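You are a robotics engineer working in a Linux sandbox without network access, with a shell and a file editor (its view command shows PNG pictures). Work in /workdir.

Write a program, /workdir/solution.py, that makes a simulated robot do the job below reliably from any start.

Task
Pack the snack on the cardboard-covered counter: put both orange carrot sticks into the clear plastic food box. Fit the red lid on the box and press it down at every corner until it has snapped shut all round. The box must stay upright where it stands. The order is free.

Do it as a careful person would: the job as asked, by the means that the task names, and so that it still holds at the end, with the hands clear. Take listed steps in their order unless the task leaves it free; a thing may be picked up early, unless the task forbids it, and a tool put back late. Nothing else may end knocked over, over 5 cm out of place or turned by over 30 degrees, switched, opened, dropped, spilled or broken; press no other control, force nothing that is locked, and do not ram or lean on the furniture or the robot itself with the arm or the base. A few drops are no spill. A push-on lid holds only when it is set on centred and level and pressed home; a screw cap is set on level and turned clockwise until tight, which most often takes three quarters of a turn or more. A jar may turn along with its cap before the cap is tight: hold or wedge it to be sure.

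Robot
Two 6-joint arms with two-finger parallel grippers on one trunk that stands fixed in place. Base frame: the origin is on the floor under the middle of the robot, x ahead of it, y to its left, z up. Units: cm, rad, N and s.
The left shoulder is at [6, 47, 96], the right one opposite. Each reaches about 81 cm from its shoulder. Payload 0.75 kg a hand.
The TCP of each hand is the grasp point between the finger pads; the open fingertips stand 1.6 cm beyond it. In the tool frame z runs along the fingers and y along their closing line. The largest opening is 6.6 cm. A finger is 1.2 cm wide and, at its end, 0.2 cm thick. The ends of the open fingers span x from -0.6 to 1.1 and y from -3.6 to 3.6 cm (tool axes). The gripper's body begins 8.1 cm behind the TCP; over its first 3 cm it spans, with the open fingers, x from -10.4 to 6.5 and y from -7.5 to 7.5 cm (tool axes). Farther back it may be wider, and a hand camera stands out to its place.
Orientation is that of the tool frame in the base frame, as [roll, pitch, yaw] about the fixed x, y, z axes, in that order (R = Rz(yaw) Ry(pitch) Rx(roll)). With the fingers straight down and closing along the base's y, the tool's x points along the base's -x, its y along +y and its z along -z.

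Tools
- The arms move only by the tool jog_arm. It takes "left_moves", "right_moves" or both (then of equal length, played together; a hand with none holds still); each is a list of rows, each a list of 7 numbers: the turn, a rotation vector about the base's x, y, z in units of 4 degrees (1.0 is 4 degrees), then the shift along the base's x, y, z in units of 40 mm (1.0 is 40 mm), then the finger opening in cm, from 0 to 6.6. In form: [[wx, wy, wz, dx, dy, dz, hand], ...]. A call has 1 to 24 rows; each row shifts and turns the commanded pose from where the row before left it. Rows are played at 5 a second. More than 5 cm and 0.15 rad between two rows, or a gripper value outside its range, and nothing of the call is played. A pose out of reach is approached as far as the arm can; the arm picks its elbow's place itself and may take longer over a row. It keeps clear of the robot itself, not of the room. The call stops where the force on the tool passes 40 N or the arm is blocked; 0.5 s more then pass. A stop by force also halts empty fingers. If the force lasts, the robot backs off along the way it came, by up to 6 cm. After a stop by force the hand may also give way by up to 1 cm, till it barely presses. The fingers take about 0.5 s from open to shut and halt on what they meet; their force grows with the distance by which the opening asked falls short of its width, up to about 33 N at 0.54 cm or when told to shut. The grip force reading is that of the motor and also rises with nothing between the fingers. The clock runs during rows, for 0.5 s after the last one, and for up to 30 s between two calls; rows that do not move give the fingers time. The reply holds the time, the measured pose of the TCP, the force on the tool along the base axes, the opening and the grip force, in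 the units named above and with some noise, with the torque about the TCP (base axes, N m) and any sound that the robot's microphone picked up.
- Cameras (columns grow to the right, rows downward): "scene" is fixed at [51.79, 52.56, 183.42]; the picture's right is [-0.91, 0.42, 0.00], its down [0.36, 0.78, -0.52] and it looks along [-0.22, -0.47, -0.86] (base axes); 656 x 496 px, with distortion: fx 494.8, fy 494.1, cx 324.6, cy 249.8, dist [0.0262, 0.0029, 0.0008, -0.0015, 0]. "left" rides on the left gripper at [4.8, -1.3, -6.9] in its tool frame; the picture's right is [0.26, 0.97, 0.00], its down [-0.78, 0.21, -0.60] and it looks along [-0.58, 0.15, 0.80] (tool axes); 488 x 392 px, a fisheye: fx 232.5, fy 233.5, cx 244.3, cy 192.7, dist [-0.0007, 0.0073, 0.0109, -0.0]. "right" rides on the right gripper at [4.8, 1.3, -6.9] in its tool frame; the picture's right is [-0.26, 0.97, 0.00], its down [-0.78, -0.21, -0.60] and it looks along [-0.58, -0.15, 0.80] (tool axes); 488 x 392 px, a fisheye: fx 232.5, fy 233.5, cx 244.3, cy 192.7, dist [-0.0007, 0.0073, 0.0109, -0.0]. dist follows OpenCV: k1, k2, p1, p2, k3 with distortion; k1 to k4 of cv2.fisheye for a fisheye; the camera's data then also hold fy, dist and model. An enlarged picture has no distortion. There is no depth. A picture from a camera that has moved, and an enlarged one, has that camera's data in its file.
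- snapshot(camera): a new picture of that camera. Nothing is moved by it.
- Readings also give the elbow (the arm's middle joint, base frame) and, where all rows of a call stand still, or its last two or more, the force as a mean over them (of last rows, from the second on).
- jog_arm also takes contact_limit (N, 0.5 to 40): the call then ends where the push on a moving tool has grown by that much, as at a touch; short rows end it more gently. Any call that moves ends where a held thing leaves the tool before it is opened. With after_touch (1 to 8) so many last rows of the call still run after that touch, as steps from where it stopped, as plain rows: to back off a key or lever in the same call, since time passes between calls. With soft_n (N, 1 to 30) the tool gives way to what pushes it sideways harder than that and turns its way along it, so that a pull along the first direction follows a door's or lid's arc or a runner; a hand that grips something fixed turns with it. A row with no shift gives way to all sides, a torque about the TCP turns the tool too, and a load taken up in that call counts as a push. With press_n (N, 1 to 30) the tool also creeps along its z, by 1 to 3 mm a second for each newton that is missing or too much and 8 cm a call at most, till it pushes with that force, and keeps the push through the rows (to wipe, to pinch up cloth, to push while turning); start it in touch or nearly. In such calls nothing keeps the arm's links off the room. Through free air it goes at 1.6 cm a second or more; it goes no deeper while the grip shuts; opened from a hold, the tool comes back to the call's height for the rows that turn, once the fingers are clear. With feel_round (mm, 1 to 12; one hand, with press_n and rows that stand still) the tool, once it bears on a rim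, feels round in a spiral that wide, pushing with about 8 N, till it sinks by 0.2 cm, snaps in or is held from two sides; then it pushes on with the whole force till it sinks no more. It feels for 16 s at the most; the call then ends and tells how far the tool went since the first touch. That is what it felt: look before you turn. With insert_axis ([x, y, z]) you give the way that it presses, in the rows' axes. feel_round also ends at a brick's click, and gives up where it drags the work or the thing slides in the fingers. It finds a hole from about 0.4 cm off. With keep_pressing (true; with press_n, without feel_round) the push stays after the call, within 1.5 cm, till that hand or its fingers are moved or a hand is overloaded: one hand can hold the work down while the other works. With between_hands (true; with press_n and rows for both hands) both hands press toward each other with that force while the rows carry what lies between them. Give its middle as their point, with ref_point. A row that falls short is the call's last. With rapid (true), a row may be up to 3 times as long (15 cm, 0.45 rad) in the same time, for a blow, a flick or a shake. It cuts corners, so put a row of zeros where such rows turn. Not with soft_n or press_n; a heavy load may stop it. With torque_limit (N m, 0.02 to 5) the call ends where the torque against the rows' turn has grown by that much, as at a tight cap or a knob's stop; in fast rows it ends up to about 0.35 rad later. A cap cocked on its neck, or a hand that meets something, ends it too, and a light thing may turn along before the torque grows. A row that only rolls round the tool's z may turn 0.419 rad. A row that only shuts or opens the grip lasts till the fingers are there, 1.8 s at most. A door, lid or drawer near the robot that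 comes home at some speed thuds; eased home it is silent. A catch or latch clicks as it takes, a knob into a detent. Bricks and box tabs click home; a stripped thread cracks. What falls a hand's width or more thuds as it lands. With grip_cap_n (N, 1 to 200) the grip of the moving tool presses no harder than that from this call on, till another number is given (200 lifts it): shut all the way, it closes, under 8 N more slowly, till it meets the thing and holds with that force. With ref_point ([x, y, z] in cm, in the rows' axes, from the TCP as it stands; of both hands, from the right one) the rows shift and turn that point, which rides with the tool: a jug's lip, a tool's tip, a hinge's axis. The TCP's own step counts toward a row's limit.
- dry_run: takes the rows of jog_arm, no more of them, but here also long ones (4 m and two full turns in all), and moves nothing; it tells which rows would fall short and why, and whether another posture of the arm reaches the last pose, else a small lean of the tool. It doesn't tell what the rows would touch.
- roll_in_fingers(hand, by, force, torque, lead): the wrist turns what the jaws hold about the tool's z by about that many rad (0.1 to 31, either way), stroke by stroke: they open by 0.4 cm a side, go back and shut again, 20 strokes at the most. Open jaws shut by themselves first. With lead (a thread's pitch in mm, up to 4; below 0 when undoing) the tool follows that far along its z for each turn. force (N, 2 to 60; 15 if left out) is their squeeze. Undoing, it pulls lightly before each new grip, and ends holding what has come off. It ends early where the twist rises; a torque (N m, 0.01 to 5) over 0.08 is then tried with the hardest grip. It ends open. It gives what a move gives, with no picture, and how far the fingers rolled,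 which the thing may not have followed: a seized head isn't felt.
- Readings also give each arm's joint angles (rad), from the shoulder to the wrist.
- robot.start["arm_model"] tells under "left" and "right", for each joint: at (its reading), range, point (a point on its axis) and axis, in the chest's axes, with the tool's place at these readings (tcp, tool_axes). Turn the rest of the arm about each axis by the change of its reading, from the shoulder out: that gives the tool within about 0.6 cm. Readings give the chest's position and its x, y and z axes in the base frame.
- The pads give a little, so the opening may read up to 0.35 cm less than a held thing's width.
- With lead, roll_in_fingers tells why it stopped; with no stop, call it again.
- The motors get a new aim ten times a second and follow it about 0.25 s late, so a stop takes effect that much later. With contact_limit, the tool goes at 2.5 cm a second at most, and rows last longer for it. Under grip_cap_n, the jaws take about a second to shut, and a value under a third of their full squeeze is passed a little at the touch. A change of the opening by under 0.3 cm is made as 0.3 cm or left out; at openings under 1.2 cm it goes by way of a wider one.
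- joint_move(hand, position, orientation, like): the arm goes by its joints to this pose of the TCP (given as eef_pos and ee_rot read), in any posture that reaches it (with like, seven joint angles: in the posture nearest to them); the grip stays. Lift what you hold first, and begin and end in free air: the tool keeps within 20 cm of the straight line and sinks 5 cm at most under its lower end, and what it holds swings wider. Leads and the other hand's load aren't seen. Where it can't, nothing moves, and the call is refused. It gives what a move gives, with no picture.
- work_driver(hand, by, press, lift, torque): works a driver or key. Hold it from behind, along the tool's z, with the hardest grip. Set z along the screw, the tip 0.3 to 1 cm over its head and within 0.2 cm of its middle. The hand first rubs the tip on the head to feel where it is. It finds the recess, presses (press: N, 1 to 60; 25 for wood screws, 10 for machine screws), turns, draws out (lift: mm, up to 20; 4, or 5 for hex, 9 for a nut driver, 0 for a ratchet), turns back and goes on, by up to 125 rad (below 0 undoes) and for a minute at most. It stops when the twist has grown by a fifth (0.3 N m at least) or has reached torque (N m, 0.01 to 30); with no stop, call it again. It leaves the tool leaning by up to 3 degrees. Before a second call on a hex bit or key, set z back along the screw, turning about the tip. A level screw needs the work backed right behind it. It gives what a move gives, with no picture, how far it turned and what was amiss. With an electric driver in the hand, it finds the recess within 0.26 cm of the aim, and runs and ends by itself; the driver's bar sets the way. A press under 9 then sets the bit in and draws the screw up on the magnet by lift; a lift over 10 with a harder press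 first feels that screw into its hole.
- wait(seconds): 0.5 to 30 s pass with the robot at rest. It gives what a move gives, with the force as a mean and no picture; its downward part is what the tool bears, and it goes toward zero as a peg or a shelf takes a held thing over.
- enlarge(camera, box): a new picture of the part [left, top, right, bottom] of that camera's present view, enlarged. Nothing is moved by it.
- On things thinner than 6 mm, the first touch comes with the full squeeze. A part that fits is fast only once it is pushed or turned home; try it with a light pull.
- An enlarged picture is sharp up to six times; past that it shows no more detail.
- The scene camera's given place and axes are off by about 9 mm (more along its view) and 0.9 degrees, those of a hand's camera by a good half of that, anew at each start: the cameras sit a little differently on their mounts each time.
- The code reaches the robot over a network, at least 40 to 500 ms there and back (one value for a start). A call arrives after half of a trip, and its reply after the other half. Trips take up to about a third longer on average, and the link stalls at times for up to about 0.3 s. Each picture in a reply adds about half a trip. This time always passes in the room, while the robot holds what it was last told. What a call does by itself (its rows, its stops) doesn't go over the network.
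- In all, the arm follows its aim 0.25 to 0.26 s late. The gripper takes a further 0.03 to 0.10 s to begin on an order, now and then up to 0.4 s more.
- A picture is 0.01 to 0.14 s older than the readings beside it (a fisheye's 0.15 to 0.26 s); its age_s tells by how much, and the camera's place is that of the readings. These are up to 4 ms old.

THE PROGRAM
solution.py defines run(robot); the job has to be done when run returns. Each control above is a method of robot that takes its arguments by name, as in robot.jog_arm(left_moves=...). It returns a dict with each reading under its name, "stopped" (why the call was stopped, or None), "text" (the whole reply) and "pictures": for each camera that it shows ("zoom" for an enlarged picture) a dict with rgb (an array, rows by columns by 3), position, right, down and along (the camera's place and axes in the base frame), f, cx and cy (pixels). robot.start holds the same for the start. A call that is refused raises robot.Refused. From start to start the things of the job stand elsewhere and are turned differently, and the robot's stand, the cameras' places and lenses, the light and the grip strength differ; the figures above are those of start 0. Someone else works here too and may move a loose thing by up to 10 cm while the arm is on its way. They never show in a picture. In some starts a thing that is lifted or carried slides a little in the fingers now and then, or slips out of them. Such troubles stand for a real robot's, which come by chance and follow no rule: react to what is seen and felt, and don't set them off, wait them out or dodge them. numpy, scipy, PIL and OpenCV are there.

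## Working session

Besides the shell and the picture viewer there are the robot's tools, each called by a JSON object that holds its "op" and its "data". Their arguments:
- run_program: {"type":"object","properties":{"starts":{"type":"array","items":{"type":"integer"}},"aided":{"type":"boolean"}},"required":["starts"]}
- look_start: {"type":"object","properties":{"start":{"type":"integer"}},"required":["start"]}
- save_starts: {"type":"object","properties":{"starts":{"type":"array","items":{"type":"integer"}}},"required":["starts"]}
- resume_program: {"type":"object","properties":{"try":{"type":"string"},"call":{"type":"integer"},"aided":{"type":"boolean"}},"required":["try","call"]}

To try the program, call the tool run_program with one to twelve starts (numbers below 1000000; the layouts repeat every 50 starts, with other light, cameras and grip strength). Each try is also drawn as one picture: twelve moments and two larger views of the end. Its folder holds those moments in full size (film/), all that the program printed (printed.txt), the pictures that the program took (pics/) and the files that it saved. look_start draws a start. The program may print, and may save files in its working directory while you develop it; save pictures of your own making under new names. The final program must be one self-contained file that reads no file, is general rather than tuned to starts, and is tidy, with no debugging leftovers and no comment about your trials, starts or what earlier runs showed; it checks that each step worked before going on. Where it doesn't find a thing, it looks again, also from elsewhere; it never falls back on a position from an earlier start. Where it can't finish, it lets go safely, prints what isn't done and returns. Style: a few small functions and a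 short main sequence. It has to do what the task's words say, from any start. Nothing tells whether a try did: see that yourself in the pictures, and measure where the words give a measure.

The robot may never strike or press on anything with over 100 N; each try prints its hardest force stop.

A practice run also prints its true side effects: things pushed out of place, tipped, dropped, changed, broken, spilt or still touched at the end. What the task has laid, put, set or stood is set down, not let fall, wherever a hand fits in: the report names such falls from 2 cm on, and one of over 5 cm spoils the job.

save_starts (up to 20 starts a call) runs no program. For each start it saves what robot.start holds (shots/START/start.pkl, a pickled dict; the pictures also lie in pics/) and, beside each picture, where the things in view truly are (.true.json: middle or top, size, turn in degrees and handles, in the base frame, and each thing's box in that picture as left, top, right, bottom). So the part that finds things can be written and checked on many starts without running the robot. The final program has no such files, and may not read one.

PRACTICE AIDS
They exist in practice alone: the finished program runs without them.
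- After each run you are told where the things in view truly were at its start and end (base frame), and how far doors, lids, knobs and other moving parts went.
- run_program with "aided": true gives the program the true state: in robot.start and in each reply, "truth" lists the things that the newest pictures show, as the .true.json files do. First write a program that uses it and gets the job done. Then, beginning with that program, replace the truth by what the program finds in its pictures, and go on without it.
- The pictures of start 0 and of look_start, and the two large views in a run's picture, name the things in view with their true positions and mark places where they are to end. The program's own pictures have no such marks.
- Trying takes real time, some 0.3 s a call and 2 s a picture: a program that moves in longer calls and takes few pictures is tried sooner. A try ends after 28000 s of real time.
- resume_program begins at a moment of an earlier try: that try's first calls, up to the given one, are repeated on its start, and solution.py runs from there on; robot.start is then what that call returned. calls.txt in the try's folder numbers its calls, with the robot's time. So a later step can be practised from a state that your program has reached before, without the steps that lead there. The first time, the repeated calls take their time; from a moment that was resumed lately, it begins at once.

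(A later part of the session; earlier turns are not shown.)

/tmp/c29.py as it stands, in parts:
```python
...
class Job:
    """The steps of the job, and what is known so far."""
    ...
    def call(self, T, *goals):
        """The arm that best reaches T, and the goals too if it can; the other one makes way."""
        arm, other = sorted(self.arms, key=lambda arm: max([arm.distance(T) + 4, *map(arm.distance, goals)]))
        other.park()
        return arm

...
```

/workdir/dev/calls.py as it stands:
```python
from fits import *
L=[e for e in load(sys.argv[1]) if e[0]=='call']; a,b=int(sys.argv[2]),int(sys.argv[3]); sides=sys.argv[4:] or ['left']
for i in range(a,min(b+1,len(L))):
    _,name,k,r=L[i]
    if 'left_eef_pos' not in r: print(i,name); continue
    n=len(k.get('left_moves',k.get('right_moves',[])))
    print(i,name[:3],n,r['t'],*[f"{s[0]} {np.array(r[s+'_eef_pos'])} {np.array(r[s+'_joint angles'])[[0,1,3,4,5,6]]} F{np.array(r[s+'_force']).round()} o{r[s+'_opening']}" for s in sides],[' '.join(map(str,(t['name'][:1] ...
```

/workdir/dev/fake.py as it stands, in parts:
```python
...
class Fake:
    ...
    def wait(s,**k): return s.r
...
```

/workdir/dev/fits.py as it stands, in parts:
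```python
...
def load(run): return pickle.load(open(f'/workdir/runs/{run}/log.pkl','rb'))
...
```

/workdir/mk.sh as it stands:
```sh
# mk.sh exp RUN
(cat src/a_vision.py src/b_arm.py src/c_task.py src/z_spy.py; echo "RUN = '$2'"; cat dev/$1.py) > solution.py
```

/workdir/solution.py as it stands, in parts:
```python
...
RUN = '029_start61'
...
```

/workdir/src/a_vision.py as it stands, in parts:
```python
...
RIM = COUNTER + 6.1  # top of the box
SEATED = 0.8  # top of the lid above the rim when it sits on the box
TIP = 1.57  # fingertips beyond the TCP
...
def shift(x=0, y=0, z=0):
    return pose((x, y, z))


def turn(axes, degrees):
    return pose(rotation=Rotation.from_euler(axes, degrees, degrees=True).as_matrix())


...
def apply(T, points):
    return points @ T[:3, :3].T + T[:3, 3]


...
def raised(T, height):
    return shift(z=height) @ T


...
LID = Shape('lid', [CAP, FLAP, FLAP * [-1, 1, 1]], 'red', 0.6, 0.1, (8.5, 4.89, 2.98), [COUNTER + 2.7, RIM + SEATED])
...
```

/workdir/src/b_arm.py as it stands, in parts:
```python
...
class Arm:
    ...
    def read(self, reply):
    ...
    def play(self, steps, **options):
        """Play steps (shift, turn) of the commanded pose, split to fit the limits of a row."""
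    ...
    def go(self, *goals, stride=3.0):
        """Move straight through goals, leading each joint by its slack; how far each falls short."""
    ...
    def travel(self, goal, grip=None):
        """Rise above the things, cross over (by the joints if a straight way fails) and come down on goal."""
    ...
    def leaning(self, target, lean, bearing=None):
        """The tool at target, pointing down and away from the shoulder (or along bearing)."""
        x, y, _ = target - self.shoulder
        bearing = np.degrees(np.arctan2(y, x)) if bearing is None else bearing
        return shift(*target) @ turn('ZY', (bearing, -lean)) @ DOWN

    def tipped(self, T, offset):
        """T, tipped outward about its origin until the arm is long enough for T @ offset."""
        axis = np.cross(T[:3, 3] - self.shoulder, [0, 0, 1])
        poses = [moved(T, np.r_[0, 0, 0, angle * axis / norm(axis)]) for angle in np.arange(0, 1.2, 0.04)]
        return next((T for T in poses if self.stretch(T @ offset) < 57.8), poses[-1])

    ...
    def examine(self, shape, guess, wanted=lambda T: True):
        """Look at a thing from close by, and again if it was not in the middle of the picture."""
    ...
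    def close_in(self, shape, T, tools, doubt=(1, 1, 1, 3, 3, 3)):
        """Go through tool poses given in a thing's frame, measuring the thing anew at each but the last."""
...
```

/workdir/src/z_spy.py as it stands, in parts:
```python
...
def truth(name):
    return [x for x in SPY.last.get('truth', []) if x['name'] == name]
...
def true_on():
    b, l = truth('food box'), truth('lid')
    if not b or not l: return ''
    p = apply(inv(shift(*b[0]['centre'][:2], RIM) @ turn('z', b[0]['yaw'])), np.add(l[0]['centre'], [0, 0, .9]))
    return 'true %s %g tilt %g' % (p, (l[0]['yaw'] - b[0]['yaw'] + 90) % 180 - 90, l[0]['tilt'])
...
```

View /workdir/runs/030_start61/film.png

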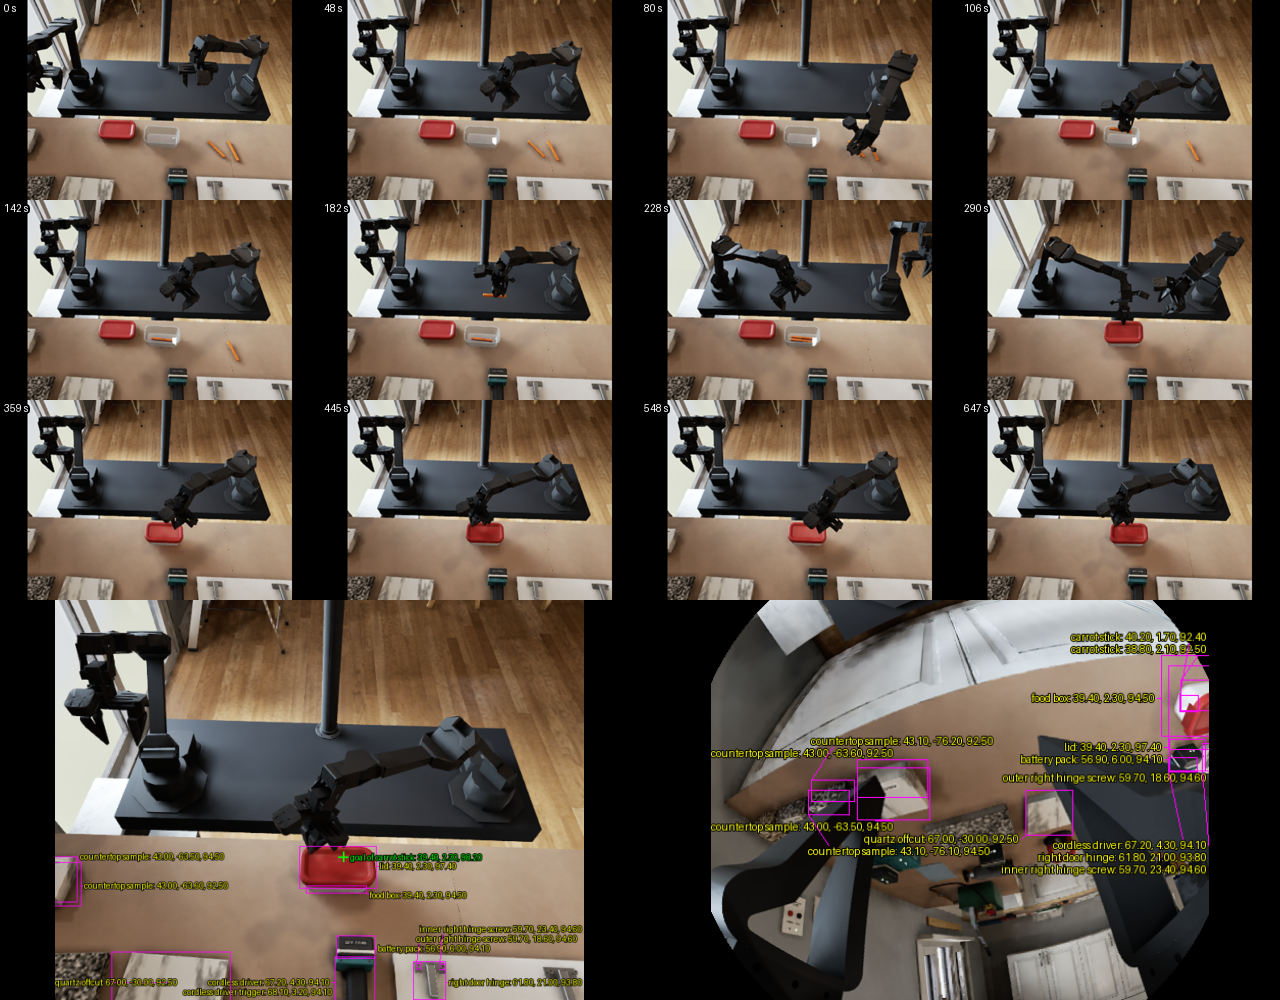

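```bash
cd /workdir; python3 dev/calls.py 029_start61 150 168 | cut -c1-200; cat > dev/exp_c2.py <<'E'
def resume(robot):
    first = pickle.load(open('/workdir/runs/%s/log.pkl' % RUN, 'rb'))[0][3]
    robot.start = first
    job = Job(robot)
    r = robot.wait(seconds=0.5)
    for a in job.arms: a.read(r)
    t = [x for x in r['truth'] if x['name'] == 'food box'][0]
    job.box = shift(*t['centre'][:2], RIM) @ turn('z', t['yaw'])
    return job
def _run(robot):
    job = resume(robot); arm = job.call(job.box)
    lid = arm.examine(LID, raised(job.box, SEATED))
    print('!', true_on())
    for cx, cy, force in ((5.2, 1.8, 8), (5.0, 1.6, 12), (4.6, 1.4, 20), (4.6, 1.4, 30)):
        out = []
        for x, y in ((1, 1), (-1, -1), (1, -1), (-1, 1)):
            tip = shift(-1, 0, -TIP); p = np.array([x * cx, y * cy, 0])
            tool = arm.tipped(arm.leaning(apply(lid, p), 15), tip) @ tip
            arm.travel(raised(tool, 5), 0)
            lid = arm.close_in(LID, lid, [raised(inv(lid) @ tool, height) for height in (5, 0.6)])
            b0 = truth('food box')[0]; arm.snapped = False
            arm.play([np.zeros(6)] * 12, press_n=force, insert_axis=[0, 0, -1])
            b1 = truth('food box')[0]; l1 = truth('lid')[0]
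            arm.go(raised(arm.pose, 5), stride=1.5)
            b2 = truth('food box')[0]
            out.append('%s t%d z%.1f lid %.1f d%.1f' % ('SNAP' if arm.snapped else '-', b1['tilt'], b1['centre'][2] - 94.5, l1['centre'][2], norm(np.subtract(b2['centre'], b0['centre']))))
        print('!', cx, cy, force, *out, sep=' | ')
E
```

```text
150 jog 2 296.1 l [ 34.85  15.19 112.95] [ 0.67  0.05  1.34  0.35  1.46 -0.79] F[-2.  1.  0.] o6.59 ['f 39.1 0.1 94.5 90 0', 'l 39.2 0.0 98.1 -90 9'] 
151 enlarge
152 jog 3 297.9 l [ 34.86  15.18 112.97] [ 0.67  0.05  1.34  0.35  1.46 -0.79] F[-2.  0. -0.] o6.59 ['f 39.1 0.1 94.5 90 0', 'l 39.1 0.1 97.6 -90 0'] 
153 jog 7 300.0 l [ 34.86  15.18 112.96] [ 0.67  0.05  1.34  0.35  1.46 -0.79] F[-1.  1.  0.] o6.59 ['f 39.1 0.1 94.5 90 0', 'l 39.1 0.1 97.6 -90 0'] 
154 enlarge
155 jog 15 304.1 l [ 34.87  15.18 112.95] [ 0.67  0.05  1.34  0.35  1.46 -0.79] F[-2.  1. -1.] o6.59 ['f 39.1 0.1 94.5 90 0', 'l 39.1 0.1 97.6 -90 0'] 
156 jog 6 306.0 l [ 31.91   6.03 113.11] [1.   0.34 0.89 0.01 1.68 0.02] F[-12.  20. -15.] o6.59 ['f 39.1 0.1 94.5 90 0', 'l 39.1 0.1 97.6 -90 0'] 
157 wai 0 307.1 l [ 31.91   6.02 113.12] [1.   0.34 0.89 0.01 1.68 0.02] F[-11.  18. -14.] o6.59 ['f 39.1 0.1 94.5 90 0', 'l 39.1 0.1 97.6 -90 0'] 
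158 snapshot
159 jog 6 310.4 l [ 38.04   0.07 104.42] [ 0.96  0.58  0.79  0.04  1.47 -0.01] F[-16.  22. -10.] o0.0 ['f 39.1 0.1 94.5 90 0', 'l 39.1 0.1 97.6 -90 0'] 
160 jog 2 311.5 l [ 38.37   0.14 104.52] [ 0.95  0.61  0.74  0.04  1.51 -0.01] F[-19.  23. -12.] o0.0 ['f 39.1 0.1 94.5 90 0', 'l 39.1 0.1 97.6 -90 0'] 
161 wai 0 312.6 l [ 38.39   0.13 104.52] [ 0.95  0.61  0.73  0.04  1.51 -0.01] F[-17.  23. -11.] o0.0 ['f 39.1 0.1 94.5 90 0', 'l 39.1 0.1 97.6 -90 0'] 
162 snapshot
163 jog 5 314.7 l [ 39.14   0.12 100.86] [ 0.94  0.59  0.91  0.03  1.35 -0.02] F[ 19. -26.   7.] o0.0 ['f 39.1 0.1 94.5 90 0', 'l 39.1 0.1 97.6 -90 0'] 
164 jog 2 315.8 l [ 39.26   0.28 100.92] [ 0.94  0.58  0.92  0.04  1.34 -0.02] F[ 18. -27.   7.] o0.0 ['f 39.1 0.1 94.5 90 0', 'l 39.1 0.1 97.6 -90 0'] 
165 jog 2 316.8 l [ 39.14   0.38 100.87] [ 0.94  0.58  0.92  0.04  1.35 -0.02] F[-6.  8. -2.] o0.0 ['f 39.1 0.1 94.5 90 0', 'l 39.1 0.1 97.6 -90 0'] 
166 jog 2 317.9 l [ 39.05   0.31 100.87] [ 0.94  0.58  0.92  0.04  1.35 -0.02] F[-9. 13. -4.] o0.0 ['f 39.1 0.1 94.5 90 0', 'l 39.1 0.1 97.6 -90 0'] 
167 jog 12 320.9 l [39.22  0.12 99.77] [ 0.94  0.56  0.99  0.04  1.26 -0.02] F[ 11. -13.  20.] o0.0 ['f 39.2 -0.1 94.5 90 0', 'l 39.2 -0.1 97.4 -90 0'] 
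168 jog 5 322.7 l [ 39.03   0.22 103.3 ] [ 0.94  0.6   0.81  0.04  1.44 -0.01] F[-17.  24. -10.] o0.0 ['f 39.1 0.1 94.5 90 0', 'l 39.1 0.1 97.4 -90 0'] 
```

```bash
cd /workdir; sh mk.sh exp_c2 029_start61
```

```text
(no output)
```

{"op": "resume_program", "data": {"try": "029_start61", "call": 155, "aided": true}}

```text
start 61: the program ran to its end; ended at 519 s after 161 calls; force stops 1, the hardest at 40 N; side effects: none; picture: runs/031_start61/film.png
truly, at the start (base frame, cm): carrot stick middle [44.3, 31.7, 92.0], turned 17.0 degrees; food box middle [40.2, -0.8, 94.5], turned 89.0 degrees; carrot stick middle [43.8, 24.2, 92.0], turned 40.0 degrees; countertop sample middle [43.0, -63.5, 94.5], turned -90.0 degrees; countertop sample middle [43.0, -63.6, 92.5], turned -92.0 degrees; lid middle [36.0, -22.0, 93.3], turned -90.0 degrees; battery pack middle [56.9, 6.0, 94.1], turned -90.0 degrees; countertop sample middle [43.1, -76.1, 94.5], turned -90.0 degrees; countertop sample middle [43.1, -76.2, 92.5], turned -87.0 degrees; outer right hinge screw middle [59.7, 18.6, 94.6], slid to 0.0 (shut 0.0, open 1.2); inner right hinge screw middle [59.7, 23.4, 94.6], slid to 0.0 (shut 0.0, open 1.2); right door hinge middle [61.8, 21.0, 93.8], slid to -0.0 (shut 0.0, open 0.8); quartz offcut middle [67.0, -54.0, 92.5], turned -87.0 degrees
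truly, at the end (base frame, cm): carrot stick middle [38.8, -0.1, 92.5], turned -96.0 degrees; food box middle [39.4, 0.0, 94.5], turned 88.0 degrees; carrot stick middle [40.2, -0.5, 92.4], turned 83.0 degrees; lid middle [39.4, 0.1, 97.6], turned -92.0 degrees; battery pack middle [56.9, 6.0, 94.1], turned -90.0 degrees; outer right hinge screw middle [59.7, 18.6, 94.6], slid to 0.0 (shut 0.0, open 1.2); inner right hinge screw middle [59.7, 23.4, 94.6], slid to 0.0 (shut 0.0, open 1.2); right door hinge middle [61.8, 21.0, 93.8], slid to -0.0 (shut 0.0, open 0.8); cordless driver trigger middle [68.1, 3.2, 94.1], slid to -0.0 (shut 0.0, open 0.8); cordless driver middle [67.2, 4.3, 94.1], turned -90.0 degrees; countertop sample middle [43.0, -63.5, 94.5], turned -90.0 degrees; countertop sample middle [43.0, -63.6, 92.5], turned -92.0 degrees; hinged cabinet door middle [69.0, 34.0, 92.4], turned -90.0 degrees; countertop sample middle [43.1, -76.1, 94.5], turned -90.0 degrees; countertop sample middle [43.1, -76.2, 92.5], turned -87.0 degrees
truly, parts that move: outer right hinge screw slides from 0 (shut) to 12 (open) mm: 0 at the start, 0 to 0 on the way, 0 at the end; inner right hinge screw slides from 0 (shut) to 12 (open) mm: 0 at the start, 0 to 0 on the way, 0 at the end; right door hinge slides from 0 (shut) to 8 (open) mm: -0 at the start, -0 to -0 on the way, -0 at the end; outer left hinge screw slides from 0 (shut) to 12 (open) mm: 0 at the start, 0 to 0 on the way, 0 at the end; inner left hinge screw slides from 0 (shut) to 12 (open) mm: 0 at the start, 0 to 0 on the way, 0 at the end; cordless driver trigger slides from 0 (shut) to 8 (open) mm: -0 at the start, -0 to -0 on the way, -0 at the end; driver bit turns from 0 (shut) to 360 (open) degrees: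 -0 at the start, -0 to -0 on the way, -0 at the end; left door hinge slides from 0 (shut) to 8 (open) mm: -0 at the start, -0 to -0 on the way, -0 at the end
CRASH
! true [0.  0.  0.9] 0 tilt 0
! | 5.2 | 1.8 | 8 | SNAP t0 z0.0 lid 97.5 d0.0 | - t0 z0.0 lid 97.6 d0.0 | - t0 z0.0 lid 97.6 d0.1 | - t0 z0.0 lid 97.6 d0.2
! | 5.0 | 1.6 | 12 | - t0 z0.0 lid 97.6 d0.1 | - t0 z0.0 lid 97.6 d0.1 | - t0 z0.0 lid 97.6 d0.1 | - t0 z0.1 lid 97.6 d0.2
! | 4.6 | 1.4 | 20 | - t0 z0.0 lid 97.5 d0.1 | - t0 z0.0 lid 97.6 d0.1 | - t0 z0.0 lid 97.6 d0.1 | - t0 z0.0 lid 97.6 d0.0
```

```bash
cd /workdir; tail -8 runs/031_start61/out.txt | cut -c1-250; python3 - <<'E'
import pickle
L=pickle.load(open('runs/031_start61/log.pkl','rb'))
for e in L:
    if e[0]=='call' and 'press_n' in e[2]:
        r=e[3]
        print(e[2]['press_n'], r['left_eef_pos'], r['left_force'], [ (t['centre'],t['size'],t['tilt'],t['yaw']) for t in r['truth'] if t['name'] in ('lid',)], [l for l in r['text'].split('\n') if 'heard' in l])
print([t for t in r['truth'] if t['name'] in ('lid','food box')])
print(r.keys())
E
cat runs/031_start61/printed.txt | tail; ls runs/031_start61
```

```text
    try: _run(Spy(robot))
         ~~~~^^^^^^^^^^^^
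  File "solution.py", line 973, in _run
    arm.play([np.zeros(6)] * 12, press_n=force, insert_axis=[0, 0, -1])
    ~~~~~~~~^^^^^^^^^^^^^^^^^^^^^^^^^^^^^^^^^^^^^^^^^^^^^^^^^^^^^^^^^^^
  File "solution.py", line 411, in play
    raise Trouble(f'the {self.side} arm was stopped: {stopped}')
<run_path>.Trouble: the left arm was stopped: stopped in row 12 (left hand): the force on the tool passed its limit at 40 N (the readings are from after the stop); the commanded pose is now the measured one
8 [37.32, 5.21, 99.73] [10.7, -12.9, 14.0] [([39.1, 0.0, 97.5], [17.0, 9.8, 1.7], 1, -90.0)] []
8 [40.81, -4.57, 99.88] [13.4, -21.6, 12.7] [([39.1, 0.1, 97.6], [17.0, 9.8, 1.7], 0, -90.0)] []
8 [41.05, 5.19, 99.83] [5.7, -8.5, 15.6] [([39.2, 0.0, 97.6], [17.0, 9.8, 1.7], 0, -90.0)] []
8 [37.24, -5.1, 99.87] [12.2, -21.7, 14.0] [([39.1, 0.0, 97.6], [17.0, 9.8, 1.7], 0, -90.0)] []
12 [37.83, 5.01, 99.88] [7.2, -9.5, 20.2] [([39.2, 0.1, 97.6], [17.0, 9.8, 1.7], 0, -90.0)] []
12 [40.89, -4.51, 99.85] [11.2, -16.7, 18.6] [([39.3, -0.1, 97.6], [17.0, 9.8, 1.7], 0, -90.0)] []
12 [40.95, 5.04, 99.8] [8.7, -11.5, 20.5] [([39.2, 0.2, 97.6], [17.0, 9.8, 1.7], 0, -91.0)] []
12 [37.24, -4.26, 99.83] [8.7, -16.3, 19.3] [([39.1, 0.4, 97.6], [17.0, 9.8, 1.7], 0, -90.0)] []
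20 [37.91, 4.8, 99.85] [5.6, -6.8, 27.4] [([39.2, 0.3, 97.5], [17.0, 9.8, 1.7], 0, -91.0)] []
20 [40.68, -3.85, 99.81] [8.7, -12.5, 27.0] [([39.2, 0.4, 97.6], [17.0, 9.8, 1.7], 0, -91.0)] []
20 [40.74, 4.83, 99.83] [8.6, -8.5, 28.3] [([39.1, 0.4, 97.6], [17.0, 9.8, 1.7], 0, -91.0)] []
20 [37.64, -4.04, 99.83] [7.0, -14.0, 27.1] [([39.1, 0.4, 97.6], [17.0, 9.8, 1.7], 0, -91.0)] []
30 [38.22, 4.63, 99.91] [-3.0, 5.4, -2.0] [([39.4, 0.1, 97.6], [17.0, 9.8, 1.7], 0, -92.0)] []
[{'name': 'food box', 'centre': [39.4, 0.0, 94.5], 'size': [16.2, 9.0, 6.1], 'yaw': 88.0, 'tilt': 0, 'foot_top_z': [91.5, 97.6]}, {'name': 'lid', 'centre': [39.4, 0.1, 97.6], 'size': [17.0, 9.8, 1.7], 'yaw': -92.0, 'tilt': 0, 'foot_top_z': [96.7, 98.4]}]
dict_keys(['stopped', 'text', 't', 'left_eef_pos', 'left_ee_rot', 'left_force', 'left_mean force', 'left_torque', 'left_opening', 'left_finger_force', 'left_joint angles', 'left_elbow', 'right_eef_pos', 'right_ee_rot', 'right_force', 'right_mean force', 'right_torque', 'right_opening', 'right_finger_force', 'right_joint angles', 'right_elbow', "left joints allow a turn about the tool's z of", 'chest position', 'chest axes', 'stops so far', 'stopped in row 12 (left hand)', 'truth', 'pictures'])
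CRASH
! true [0.  0.  0.9] 0 tilt 0
! | 5.2 | 1.8 | 8 | SNAP t0 z0.0 lid 97.5 d0.0 | - t0 z0.0 lid 97.6 d0.0 | - t0 z0.0 lid 97.6 d0.1 | - t0 z0.0 lid 97.6 d0.2
! | 5.0 | 1.6 | 12 | - t0 z0.0 lid 97.6 d0.1 | - t0 z0.0 lid 97.6 d0.1 | - t0 z0.0 lid 97.6 d0.1 | - t0 z0.1 lid 97.6 d0.2
! | 4.6 | 1.4 | 20 | - t0 z0.0 lid 97.5 d0.1 | - t0 z0.0 lid 97.6 d0.1 | - t0 z0.0 lid 97.6 d0.1 | - t0 z0.0 lid 97.6 d0.0
calls.txt
film
film.png
log.pkl
out.txt
pics
printed.txt
solution.py
```

View /workdir/runs/031_start61/film.png

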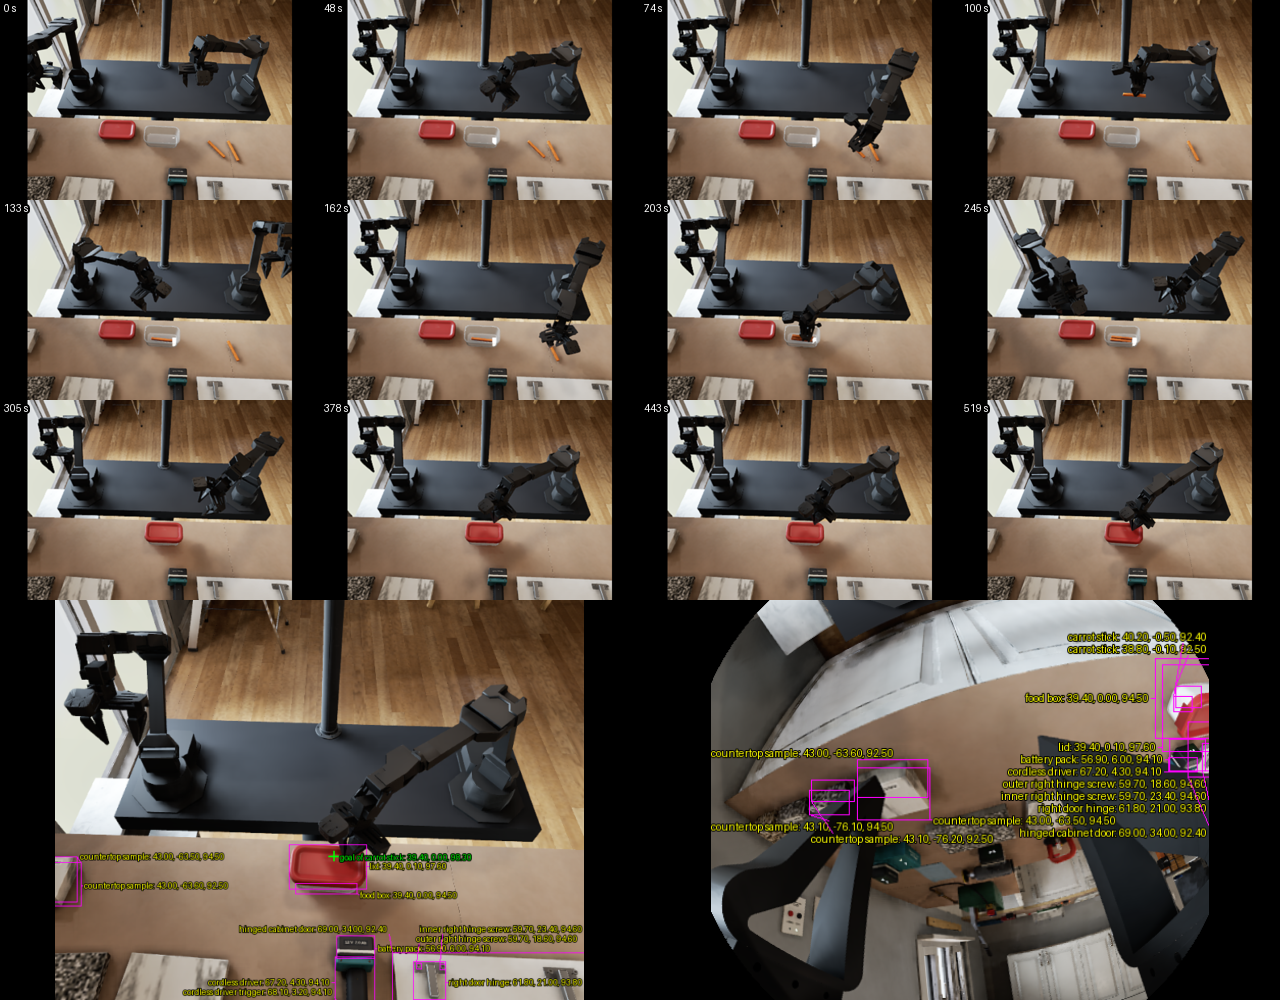

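```bash
cd /workdir; grep -n -B3 -A3 "heard" runs/031_start61/out.txt | cut -c1-250; python3 dev/calls.py 031_start61 8 22 | cut -c1-200; for r in runs/029* runs/026* runs/025*; do python3 - $r <<'E'
import pickle,sys
L=[e for e in pickle.load(open(sys.argv[1]+'/log.pkl','rb')) if e[0]=='call']
for i,e in enumerate(L):
    if 'heard' in e[3]['text']:
        f=lambda e:[(t['centre'][2],t['tilt']) for t in e[3].get('truth',[]) if t['name']=='lid']
        print(sys.argv[1], i, e[2].get('press_n'), L[i-1][2].get('press_n'), [l for l in e[3]['text'].split('\n') if 'heard' in l], f(L[i-1]), f(e), f(L[i+1]), f(L[-1]))
E
done
```

```text
1-    sight lid [37.8 -0.  98.2] m 0.91 q 0.93 s 1.18
2-! true [0.  0.  0.9] 0 tilt 0
3-  close lid [38.39  0.34 98.4   3.6   0.86 87.01] 0.69 [(39.1, 0.1, 97.6, -90.0, 0)]
4:   >> 14 323.2 ['heard: snap']
5-  close lid [39.15  0.81 98.54  2.84  0.72 87.1 ] 0.63 [(39.1, 0.1, 97.6, -90.0, 0)]
6-  close lid [38.31  0.63 98.75  3.39  1.1  87.3 ] 0.80 [(39.1, 0.1, 97.6, -90.0, 0)]
7-  close lid [39.14  0.37 98.31  3.24  0.12 87.33] 0.73 [(39.1, 0.0, 97.6, -90.0, 0)]
8 snapshot
9 jog 5 315.3 l [ 37.06   5.01 100.59] [0.93 0.4  1.21 0.01 1.27 0.  ] F[ 4. -6.  6.] o0.0 ['f 39.1 0.1 94.5 90 0', 'l 39.1 0.1 97.6 -90 0'] 
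10 jog 2 316.4 l [ 37.32   5.21 100.92] [ 0.93  0.4   1.2   0.    1.29 -0.  ] F[-1.  1. -5.] o0.0 ['f 39.1 0.1 94.5 90 0', 'l 39.1 0.1 97.6 -90 0'] 
11 jog 2 317.4 l [ 37.44   5.27 100.83] [ 0.92  0.4   1.2   0.    1.28 -0.01] F[ 12. -18.   4.] o0.0 ['f 39.1 0.1 94.5 90 0', 'l 39.1 0.1 97.6 -90 0'] 
12 jog 2 318.5 l [ 37.36   5.2  100.68] [ 0.92  0.4   1.21  0.01  1.27 -0.  ] F[ 14. -16.   6.] o0.0 ['f 39.1 0.1 94.5 90 0', 'l 39.1 0.1 97.6 -90 0'] 
13 jog 12 321.5 l [37.32  5.21 99.73] [ 0.93  0.38  1.29  0.01  1.18 -0.  ] F[ 11. -13.  14.] o0.0 ['f 39.1 0.1 94.5 90 0', 'l 39.1 0.0 97.5 -90 1'] 
14 jog 5 323.2 l [ 37.13   5.21 103.02] [0.93 0.39 1.16 0.01 1.33 0.  ] F[-12.  16.  -8.] o0.0 ['f 39.1 0.1 94.5 90 0', 'l 39.1 0.1 97.6 -90 0'] 
15 jog 5 325.0 l [ 40.05  -4.98 104.85] [ 0.99  0.69  0.65  0.    1.32 -0.  ] F[-16.  25. -10.] o0.0 ['f 39.1 0.1 94.5 90 0', 'l 39.1 0.1 97.6 -90 0'] 
16 jog 2 326.0 l [ 40.32  -5.13 106.18] [ 0.99  0.69  0.59  0.    1.34 -0.01] F[ 1. -2.  1.] o0.0 ['f 39.1 0.1 94.5 90 0', 'l 39.1 0.1 97.6 -90 0'] 
17 jog 2 327.1 l [ 40.54  -5.02 103.54] [ 0.99  0.7   0.67 -0.01  1.29 -0.01] F[ 18. -28.   9.] o0.0 ['f 39.1 0.1 94.5 90 0', 'l 39.1 0.1 97.6 -90 0'] 
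18 jog 2 328.4 l [ 40.27  -4.87 104.74] [ 0.98  0.69  0.64  0.01  1.33 -0.01] F[  7. -11.  -1.] o0.0 ['f 39.1 0.1 94.5 90 0', 'l 39.1 0.1 97.6 -90 0'] 
19 jog 2 329.4 l [ 40.34  -5.01 105.36] [ 0.99  0.68  0.64  0.    1.31 -0.01] F[ 21. -31.  11.] o0.0 ['f 39.1 0.1 94.5 90 0', 'l 39.1 0.1 97.6 -90 0'] 
20 wai 0 330.6 l [ 40.31  -5.01 105.28] [ 0.99  0.68  0.64  0.    1.31 -0.01] F[ 21. -31.  11.] o0.0 ['f 39.1 0.1 94.5 90 0', 'l 39.1 0.1 97.6 -90 0'] 
21 snapshot
22 jog 5 332.6 l [ 40.71  -4.42 100.04] [ 0.98  0.67  0.83 -0.    1.18 -0.02] F[  7. -10.   7.] o0.0 ['f 39.1 0.1 94.5 90 0', 'l 39.1 0.1 97.6 -90 0'] 
runs/029_start53 170 12 None ['heard: snap'] [(97.6, 0)] [(97.4, 0)] [(97.4, 0)] []
runs/029_start57 188 12 None ['heard: snap'] [(97.9, 4)] [(97.4, 0)] [(97.4, 0)] []
runs/029_start60 161 12 None ['heard: snap'] [(97.6, 0)] [(97.4, 0)] [(97.4, 0)] []
runs/029_start61 167 12 None ['heard: snap'] [(97.6, 0)] [(97.4, 0)] [(97.4, 0)] []
runs/029_start62 154 12 None ['heard: snap'] [(97.9, 4)] [(97.4, 0)] [(97.4, 0)] []
runs/029_start63 273 None None ['heard: snap'] [(104.0, 6)] [(97.4, 1)] [(97.4, 1)] [(97.4, 0)]
runs/029_start65 260 12 None ['heard: snap'] [(97.6, 0)] [(97.4, 0)] [(97.4, 0)] []
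runs/029_start67 213 20 None ['heard: snap'] [(97.9, 4)] [(97.4, 0)] [(97.4, 0)] []
runs/026_start52 257 12 None ['heard: snap'] [(97.6, 0)] [(97.4, 0)] [(97.4, 0)] []
runs/026_start53 357 12 None ['heard: snap'] [(97.6, 0)] [(97.4, 0)] [(97.4, 0)] []
runs/026_start54 169 None None ['heard: snap'] [(97.6, 0)] [(97.6, 0)] [(97.6, 0)] []
runs/026_start56 191 12 None ['heard: snap'] [(97.6, 0)] [(97.4, 0)] [(97.4, 0)] []
runs/026_start63 246 12 None ['heard: snap'] [(97.6, 0)] [(97.4, 0)] [(97.4, 0)] []
runs/026_start64 167 12 None ['heard: snap'] [(97.6, 0)] [(97.4, 0)] [(97.4, 0)] []
runs/025_start0 72 12 None ['heard: snap'] [(97.6, 0)] [(97.4, 0)] [(97.4, 0)] []
runs/025_start1 82 20 None ['heard: snap'] [(97.9, 4)] [(97.4, 0)] [(97.4, 0)] []
runs/025_start16 74 12 None ['heard: snap'] [(97.6, 0)] [(97.4, 0)] [(97.4, 0)] [(97.4, 0)]
runs/025_start20 77 12 None ['heard: snap'] [(97.6, 0)] [(97.4, 0)] [(97.4, 0)] []
runs/025_start27 73 12 None ['heard: snap'] [(97.6, 0)] [(97.4, 0)] [(97.4, 0)] []
runs/025_start33 74 12 None ['heard: snap'] [(97.6, 0)] [(97.4, 0)] [(97.4, 0)] []
runs/025_start8 85 12 None ['heard: snap'] [(97.6, 0)] [(97.4, 0)] [(97.4, 0)] []
runs/025_start9 74 12 None ['heard: snap'] [(97.6, 0)] [(97.4, 0)] [(97.4, 0)] []
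```

```bash
cd /workdir; python3 dev/calls.py 026_start54 160 200 | cut -c1-200; grep -n "pressed\|heard" runs/026_start54/out.txt | cut -c1-220
```

```text
160 snapshot
161 jog 5 307.0 l [ 19.66  47.13 115.38] [ 0.   -0.81  1.91 -0.01  1.81 -0.  ] F[ 4. -2.  3.] o6.61 ['f 41.1 -0.6 94.5 150 0', 'l 41.1 -0.6 97.6 -29 0'] 
162 jog 2 308.1 l [ 19.66  47.13 115.38] [ 0.   -0.81  1.91 -0.01  1.81 -0.  ] F[ 4. -1.  3.] o6.61 ['f 41.1 -0.6 94.5 150 0', 'l 41.1 -0.6 97.6 -29 0'] 
163 jog 2 309.4 l [ 19.67  47.11 115.35] [ 0.   -0.81  1.91 -0.01  1.81 -0.  ] F[ 3. -2.  3.] o6.61 ['f 41.1 -0.6 94.5 150 0', 'l 41.1 -0.6 97.6 -29 0'] 
164 jog 2 310.5 l [ 19.67  47.11 115.35] [ 0.   -0.81  1.91 -0.01  1.81 -0.  ] F[ 3. -2.  2.] o6.61 ['f 41.1 -0.6 94.5 150 0', 'l 41.1 -0.6 97.6 -29 0'] 
165 jog 2 311.7 l [ 19.66  47.11 115.35] [ 0.   -0.81  1.91 -0.01  1.81 -0.  ] F[ 3. -1.  3.] o6.61 ['f 41.1 -0.6 94.5 150 0', 'l 41.1 -0.6 97.6 -29 0'] 
166 wai 0 313.0 l [ 19.65  47.12 115.34] [ 0.   -0.81  1.91 -0.01  1.81 -0.  ] F[ 3. -1.  2.] o6.61 ['f 41.1 -0.6 94.5 150 0', 'l 41.1 -0.6 97.6 -29 0'] 
167 snapshot
168 jog 5 315.3 l [ 19.64  47.12 115.34] [ 0.   -0.81  1.91 -0.01  1.81 -0.  ] F[ 4. -0.  1.] o6.61 ['f 41.1 -0.6 94.5 150 0', 'l 41.1 -0.6 97.6 -29 0'] 
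169 jog 2 316.5 l [ 19.64  47.12 115.34] [ 0.   -0.81  1.91 -0.01  1.81 -0.  ] F[ 3. -1.  2.] o6.61 ['f 41.1 -0.6 94.5 150 0', 'l 41.1 -0.6 97.6 -29 0'] 
170 jog 2 317.7 l [ 19.63  47.12 115.34] [ 0.   -0.81  1.91 -0.01  1.81 -0.  ] F[ 2. -1.  2.] o6.61 ['f 41.1 -0.6 94.5 150 0', 'l 41.1 -0.6 97.6 -29 0'] 
171 jog 2 318.9 l [ 19.63  47.12 115.34] [ 0.   -0.81  1.91 -0.01  1.81 -0.  ] F[ 2. -0.  1.] o6.61 ['f 41.1 -0.6 94.5 150 0', 'l 41.1 -0.6 97.6 -29 0'] 
172 jog 12 322.1 l [ 19.62  47.13 115.34] [ 0.   -0.81  1.91 -0.01  1.81 -0.  ] F[2. 0. 2.] o6.61 ['f 41.2 -0.6 94.5 150 0', 'l 41.1 -0.6 97.6 -29 0'] 
173 jog 5 323.8 l [ 19.62  47.13 115.34] [ 0.   -0.82  1.91 -0.01  1.81 -0.  ] F[ 2. -0.  1.] o6.61 ['f 41.2 -0.4 94.5 150 0', 'l 41.2 -0.5 97.6 -30 0'] 
174 jog 2 325.0 l [ 19.61  47.14 115.35] [ 0.   -0.82  1.91 -0.01  1.81 -0.  ] F[2. 1. 2.] o6.61 ['f 41.2 -0.4 94.5 150 0', 'l 41.2 -0.5 97.6 -30 0'] 
175 jog 4 326.6 l [ 19.61  47.14 115.35] [ 0.   -0.82  1.91 -0.01  1.81 -0.  ] F[1. 0. 1.] o6.61 ['f 41.2 -0.4 94.5 150 0', 'l 41.2 -0.5 97.6 -30 0'] 
176 jog 2 327.8 l [ 19.6   47.14 115.35] [ 0.   -0.82  1.91 -0.01  1.81 -0.  ] F[ 2. -1.  1.] o6.61 ['f 41.2 -0.4 94.5 150 0', 'l 41.2 -0.5 97.6 -30 0'] 
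177 jog 2 329.0 l [ 19.6   47.14 115.35] [ 0.   -0.82  1.91 -0.01  1.81 -0.  ] F[ 2. -0.  1.] o6.61 ['f 41.2 -0.4 94.5 150 0', 'l 41.2 -0.5 97.6 -30 0'] 
178 jog 2 330.1 l [ 19.6   47.14 115.35] [ 0.   -0.82  1.91 -0.01  1.81 -0.  ] F[ 2. -0.  1.] o6.61 ['f 41.2 -0.4 94.5 150 0', 'l 41.2 -0.5 97.6 -30 0'] 
179 jog 2 331.3 l [ 19.6   47.15 115.35] [ 0.   -0.82  1.91 -0.01  1.81 -0.  ] F[2. 1. 1.] o6.61 ['f 41.2 -0.4 94.5 150 0', 'l 41.2 -0.5 97.6 -30 0'] 
180 wai 0 332.6 l [ 19.59  47.15 115.35] [ 0.   -0.82  1.91 -0.01  1.81 -0.  ] F[ 2. -1.  2.] o6.61 ['f 41.2 -0.4 94.5 150 0', 'l 41.2 -0.5 97.6 -30 0'] 
181 snapshot
182 jog 5 334.9 l [ 19.59  47.15 115.36] [ 0.   -0.82  1.91 -0.01  1.81 -0.  ] F[ 2.  0. -0.] o6.61 ['f 41.2 -0.4 94.5 150 0', 'l 41.2 -0.5 97.6 -30 0'] 
183 jog 2 336.1 l [ 19.59  47.15 115.36] [ 0.   -0.82  1.91 -0.01  1.81 -0.  ] F[ 1. -1.  1.] o6.61 ['f 41.2 -0.4 94.5 150 0', 'l 41.2 -0.5 97.6 -30 0'] 
184 jog 2 337.2 l [ 19.58  47.15 115.36] [ 0.   -0.82  1.91 -0.01  1.81 -0.  ] F[1. 1. 1.] o6.61 ['f 41.2 -0.4 94.5 150 0', 'l 41.2 -0.5 97.6 -30 0'] 
185 jog 2 338.5 l [ 19.58  47.15 115.36] [ 0.   -0.82  1.91 -0.01  1.81 -0.  ] F[ 2. -1.  2.] o6.61 ['f 41.2 -0.4 94.5 150 0', 'l 41.2 -0.5 97.6 -30 0'] 
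186 jog 12 341.7 l [ 19.58  47.15 115.36] [ 0.   -0.82  1.91 -0.01  1.81 -0.  ] F[ 1. -0.  1.] o6.61 ['f 41.3 -0.4 94.6 151 1', 'l 41.3 -0.4 97.6 -29 1'] 
187 jog 5 343.5 l [ 19.57  47.15 115.36] [ 0.   -0.82  1.91 -0.01  1.81 -0.  ] F[0. 0. 1.] o6.61 ['f 41.5 -0.4 94.5 151 0', 'l 41.5 -0.4 97.6 -29 0'] 
188 jog 2 344.7 l [ 19.57  47.15 115.36] [ 0.   -0.82  1.91 -0.01  1.81 -0.  ] F[1. 0. 0.] o6.61 ['f 41.5 -0.4 94.5 151 0', 'l 41.5 -0.4 97.6 -29 0'] 
189 jog 6 346.7 l [ 19.57  47.15 115.36] [ 0.   -0.82  1.91 -0.01  1.81 -0.  ] F[ 1. -0.  2.] o6.61 ['f 41.5 -0.4 94.5 151 0', 'l 41.5 -0.4 97.6 -29 0'] 
190 jog 2 347.8 l [ 19.57  47.15 115.37] [ 0.   -0.82  1.91 -0.01  1.81 -0.  ] F[2. 0. 1.] o6.61 ['f 41.5 -0.4 94.5 151 0', 'l 41.5 -0.4 97.6 -29 0'] 
191 jog 2 349.0 l [ 19.57  47.15 115.37] [ 0.   -0.82  1.91 -0.01  1.81 -0.  ] F[ 2. -0.  1.] o6.61 ['f 41.5 -0.4 94.5 151 0', 'l 41.5 -0.4 97.6 -29 0'] 
192 jog 2 350.2 l [ 19.56  47.15 115.37] [ 0.   -0.82  1.91 -0.01  1.81 -0.  ] F[1. 1. 0.] o6.61 ['f 41.5 -0.4 94.5 151 0', 'l 41.5 -0.4 97.6 -29 0'] 
193 jog 2 351.4 l [ 19.56  47.15 115.37] [ 0.   -0.82  1.91 -0.01  1.81 -0.  ] F[1. 1. 1.] o6.61 ['f 41.5 -0.4 94.5 151 0', 'l 41.5 -0.4 97.6 -29 0'] 
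194 wai 0 352.6 l [ 19.56  47.15 115.37] [ 0.   -0.82  1.91 -0.01  1.81 -0.  ] F[ 1. -1.  0.] o6.61 ['f 41.5 -0.4 94.5 151 0', 'l 41.5 -0.4 97.6 -29 0'] 
195 snapshot
196 jog 8 355.6 l [ 19.56  47.15 115.37] [ 0.   -0.82  1.91 -0.01  1.81 -0.  ] F[0. 0. 0.] o6.61 ['f 41.5 -0.4 94.5 151 0', 'l 41.5 -0.4 97.6 -29 0'] 
197 jog 2 356.8 l [ 19.56  47.16 115.37] [ 0.   -0.82  1.91 -0.01  1.81 -0.  ] F[1. 0. 0.] o6.61 ['f 41.5 -0.4 94.5 151 0', 'l 41.5 -0.4 97.6 -29 0'] 
198 jog 2 357.9 l [ 19.56  47.16 115.37] [ 0.   -0.82  1.91 -0.01  1.81 -0.  ] F[ 0.  0. -0.] o6.61 ['f 41.5 -0.4 94.5 151 0', 'l 41.5 -0.4 97.6 -29 0'] 
199 jog 2 359.1 l [ 19.54  47.16 115.36] [ 0.   -0.82  1.91 -0.01  1.81 -0.  ] F[ 1. -0.  1.] o6.61 ['f 41.5 -0.4 94.5 151 0', 'l 41.5 -0.4 97.6 -29 0'] 
200 jog 12 362.3 l [ 19.54  47.16 115.37] [ 0.   -0.82  1.91 -0.01  1.81 -0.  ] F[1. 0. 1.] o6.61 ['f 41.6 -0.1 94.5 151 0', 'l 41.6 -0.1 97.6 -29 0'] 
80:   >> 169 316.5 ['heard: snap']
81:  pressed 0 0 [   0.1     0.19   -0.44  177.54   19.17 -101.64] [15.1, 16.8, 19.7] [(41.1, -0.6, 97.6, -29.0, 0)] [(41.2, -0.6, 94.5, 150.0, 0)]
83:  pressed 5.6 2.2 [   5.74    2.32   -0.55  177.62   28.39 -107.34] [14.9, 17.0, 16.8] [(41.3, -0.4, 97.6, -29.0, 1)] [(41.3, -0.4, 94.6, 151.0, 1)]
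85:  pressed -5.6 -2.2 [ -5.    -2.3   -2.69 177.44  18.84 -95.63] [8.5, 10.4, 19.1] [(41.6, -0.1, 97.6, -29.0, 0)] [(41.6, -0.1, 94.5, 151.0, 0)]
87:  pressed 5.6 -2.2 [   5.63   -2.04    0.72 -167.96    9.27 -106.75] [16.4, 17.3, 23.0] [(41.4, 0.1, 97.6, -26.0, 0)] [(41.4, 0.1, 94.5, 154.0, 0)]
89:  pressed -5.6 2.2 [  -5.65    2.35   -0.42 -177.63   20.45  -98.76] [13.2, 20.7, 22.1] [(41.3, 0.1, 97.6, -28.0, 0)] [(41.3, 0.1, 94.5, 152.0, 0)]
```

```bash
cd /workdir; python3 dev/calls.py 026_start54 163 174 right | cut -c1-200; sed -n 76,82p runs/026_start54/out.txt | cut -c1-200; python3 - <<'E'
import pickle,sys
L=[e for e in pickle.load(open('runs/026_start54/log.pkl','rb')) if e[0]=='call']
for i in range(160,175):
    print(i,[t for t in L[i][3].get('truth',[]) if t['name']=='lid'])
E
```

```text
163 jog 2 309.4 r [ 41.43  -0.96 104.39] [0.91 0.66 0.65 0.02 1.52 0.01] F[-12. -17.  -7.] o0.0 ['f 41.1 -0.6 94.5 150 0', 'l 41.1 -0.6 97.6 -29 0'] 
164 jog 2 310.5 r [ 41.46  -0.85 105.45] [0.91 0.67 0.61 0.02 1.54 0.  ] F[-11. -16. -12.] o0.0 ['f 41.1 -0.6 94.5 150 0', 'l 41.1 -0.6 97.6 -29 0'] 
165 jog 2 311.7 r [ 41.43  -0.85 104.76] [0.91 0.66 0.64 0.01 1.53 0.  ] F[14. 18. 10.] o0.0 ['f 41.1 -0.6 94.5 150 0', 'l 41.1 -0.6 97.6 -29 0'] 
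166 wai 0 313.0 r [ 41.43  -0.84 104.72] [0.91 0.66 0.65 0.01 1.52 0.  ] F[12. 17. 10.] o0.0 ['f 41.1 -0.6 94.5 150 0', 'l 41.1 -0.6 97.6 -29 0'] 
167 snapshot
168 jog 5 315.3 r [41.62 -1.1  99.46] [ 0.9   0.71  0.72  0.04  1.49 -0.01] F[-13. -15.  -4.] o0.0 ['f 41.1 -0.6 94.5 150 0', 'l 41.1 -0.6 97.6 -29 0'] 
169 jog 2 316.5 r [ 42.01  -1.13 100.14] [ 0.9   0.72  0.68  0.03  1.52 -0.02] F[-20. -26. -11.] o0.0 ['f 41.1 -0.6 94.5 150 0', 'l 41.1 -0.6 97.6 -29 0'] 
170 jog 2 317.7 r [ 42.02  -1.07 100.18] [ 0.9   0.72  0.68  0.03  1.51 -0.02] F[ 1. -0. -4.] o0.0 ['f 41.1 -0.6 94.5 150 0', 'l 41.1 -0.6 97.6 -29 0'] 
171 jog 2 318.9 r [ 42.01  -1.02 100.22] [ 0.9   0.72  0.68  0.03  1.51 -0.02] F[13. 15.  4.] o0.0 ['f 41.1 -0.6 94.5 150 0', 'l 41.1 -0.6 97.6 -29 0'] 
172 jog 12 322.1 r [41.98 -1.06 99.32] [ 0.9   0.65  0.85  0.03  1.36 -0.02] F[15. 17. 20.] o0.0 ['f 41.2 -0.6 94.5 150 0', 'l 41.1 -0.6 97.6 -29 0'] 
173 jog 5 323.8 r [ 41.99  -0.93 101.44] [ 0.9   0.71  0.66  0.03  1.52 -0.01] F[-2. -2. -9.] o0.0 ['f 41.2 -0.4 94.5 150 0', 'l 41.2 -0.5 97.6 -30 0'] 
174 jog 2 325.0 r [ 41.88  -1.04 103.11] [ 0.9   0.69  0.65  0.04  1.52 -0.01] F[13. 17.  3.] o0.0 ['f 41.2 -0.4 94.5 150 0', 'l 41.2 -0.5 97.6 -30 0'] 
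  see [  0.61  -0.59   1.6  -10.06  -0.55   0.27] 0.95 true [-0.04 -0.14  1.5 ] -1 tilt 11 152
  see [ 0.56 -1.01  0.9   0.86 -0.74  0.94] 0.96 true [0.  0.  0.9] 1 tilt 0 155
    sight lid [41.3 -1.5 97.8] m 0.93 q 0.95 s 0.95
  close lid [ 41.5   -1.54  97.96  -1.79  -1.5  -26.71] 0.78 [(41.1, -0.6, 97.6, -29.0, 0)]
   >> 169 316.5 ['heard: snap']
  pressed 0 0 [   0.1     0.19   -0.44  177.54   19.17 -101.64] [15.1, 16.8, 19.7] [(41.1, -0.6, 97.6, -29.0, 0)] [(41.2, -0.6, 94.5, 150.0, 0)]
  close lid [ 41.48  -1.47  97.77  -1.96  -2.25 -27.4 ] 0.71 [(41.2, -0.5, 97.6, -30.0, 0)]
160 [{'name': 'lid', 'centre': [41.1, -0.6, 97.6], 'size': [17.0, 9.8, 1.7], 'yaw': -29.0, 'tilt': 0, 'foot_top_z': [96.7, 98.4]}]
161 [{'name': 'lid', 'centre': [41.1, -0.6, 97.6], 'size': [17.0, 9.8, 1.7], 'yaw': -29.0, 'tilt': 0, 'foot_top_z': [96.7, 98.4]}]
162 [{'name': 'lid', 'centre': [41.1, -0.6, 97.6], 'size': [17.0, 9.8, 1.7], 'yaw': -29.0, 'tilt': 0, 'foot_top_z': [96.7, 98.4]}]
163 [{'name': 'lid', 'centre': [41.1, -0.6, 97.6], 'size': [17.0, 9.8, 1.7], 'yaw': -29.0, 'tilt': 0, 'foot_top_z': [96.7, 98.4]}]
164 [{'name': 'lid', 'centre': [41.1, -0.6, 97.6], 'size': [17.0, 9.8, 1.7], 'yaw': -29.0, 'tilt': 0, 'foot_top_z': [96.7, 98.4]}]
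165 [{'name': 'lid', 'centre': [41.1, -0.6, 97.6], 'size': [17.0, 9.8, 1.7], 'yaw': -29.0, 'tilt': 0, 'foot_top_z': [96.7, 98.4]}]
166 [{'name': 'lid', 'centre': [41.1, -0.6, 97.6], 'size': [17.0, 9.8, 1.7], 'yaw': -29.0, 'tilt': 0, 'foot_top_z': [96.7, 98.4]}]
167 [{'name': 'lid', 'centre': [41.1, -0.6, 97.6], 'size': [17.0, 9.8, 1.7], 'yaw': -29.0, 'tilt': 0, 'foot_top_z': [96.7, 98.4]}]
168 [{'name': 'lid', 'centre': [41.1, -0.6, 97.6], 'size': [17.0, 9.8, 1.7], 'yaw': -29.0, 'tilt': 0, 'foot_top_z': [96.7, 98.4]}]
169 [{'name': 'lid', 'centre': [41.1, -0.6, 97.6], 'size': [17.0, 9.8, 1.7], 'yaw': -29.0, 'tilt': 0, 'foot_top_z': [96.7, 98.4]}]
170 [{'name': 'lid', 'centre': [41.1, -0.6, 97.6], 'size': [17.0, 9.8, 1.7], 'yaw': -29.0, 'tilt': 0, 'foot_top_z': [96.7, 98.4]}]
171 [{'name': 'lid', 'centre': [41.1, -0.6, 97.6], 'size': [17.0, 9.8, 1.7], 'yaw': -29.0, 'tilt': 0, 'foot_top_z': [96.7, 98.4]}]
172 [{'name': 'lid', 'centre': [41.1, -0.6, 97.6], 'size': [17.0, 9.8, 1.7], 'yaw': -29.0, 'tilt': 0, 'foot_top_z': [96.7, 98.4]}]
173 [{'name': 'lid', 'centre': [41.2, -0.5, 97.6], 'size': [17.0, 9.8, 1.7], 'yaw': -30.0, 'tilt': 0, 'foot_top_z': [96.7, 98.4]}]
174 [{'name': 'lid', 'centre': [41.2, -0.5, 97.6], 'size': [17.0, 9.8, 1.7], 'yaw': -30.0, 'tilt': 0, 'foot_top_z': [96.7, 98.4]}]
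```

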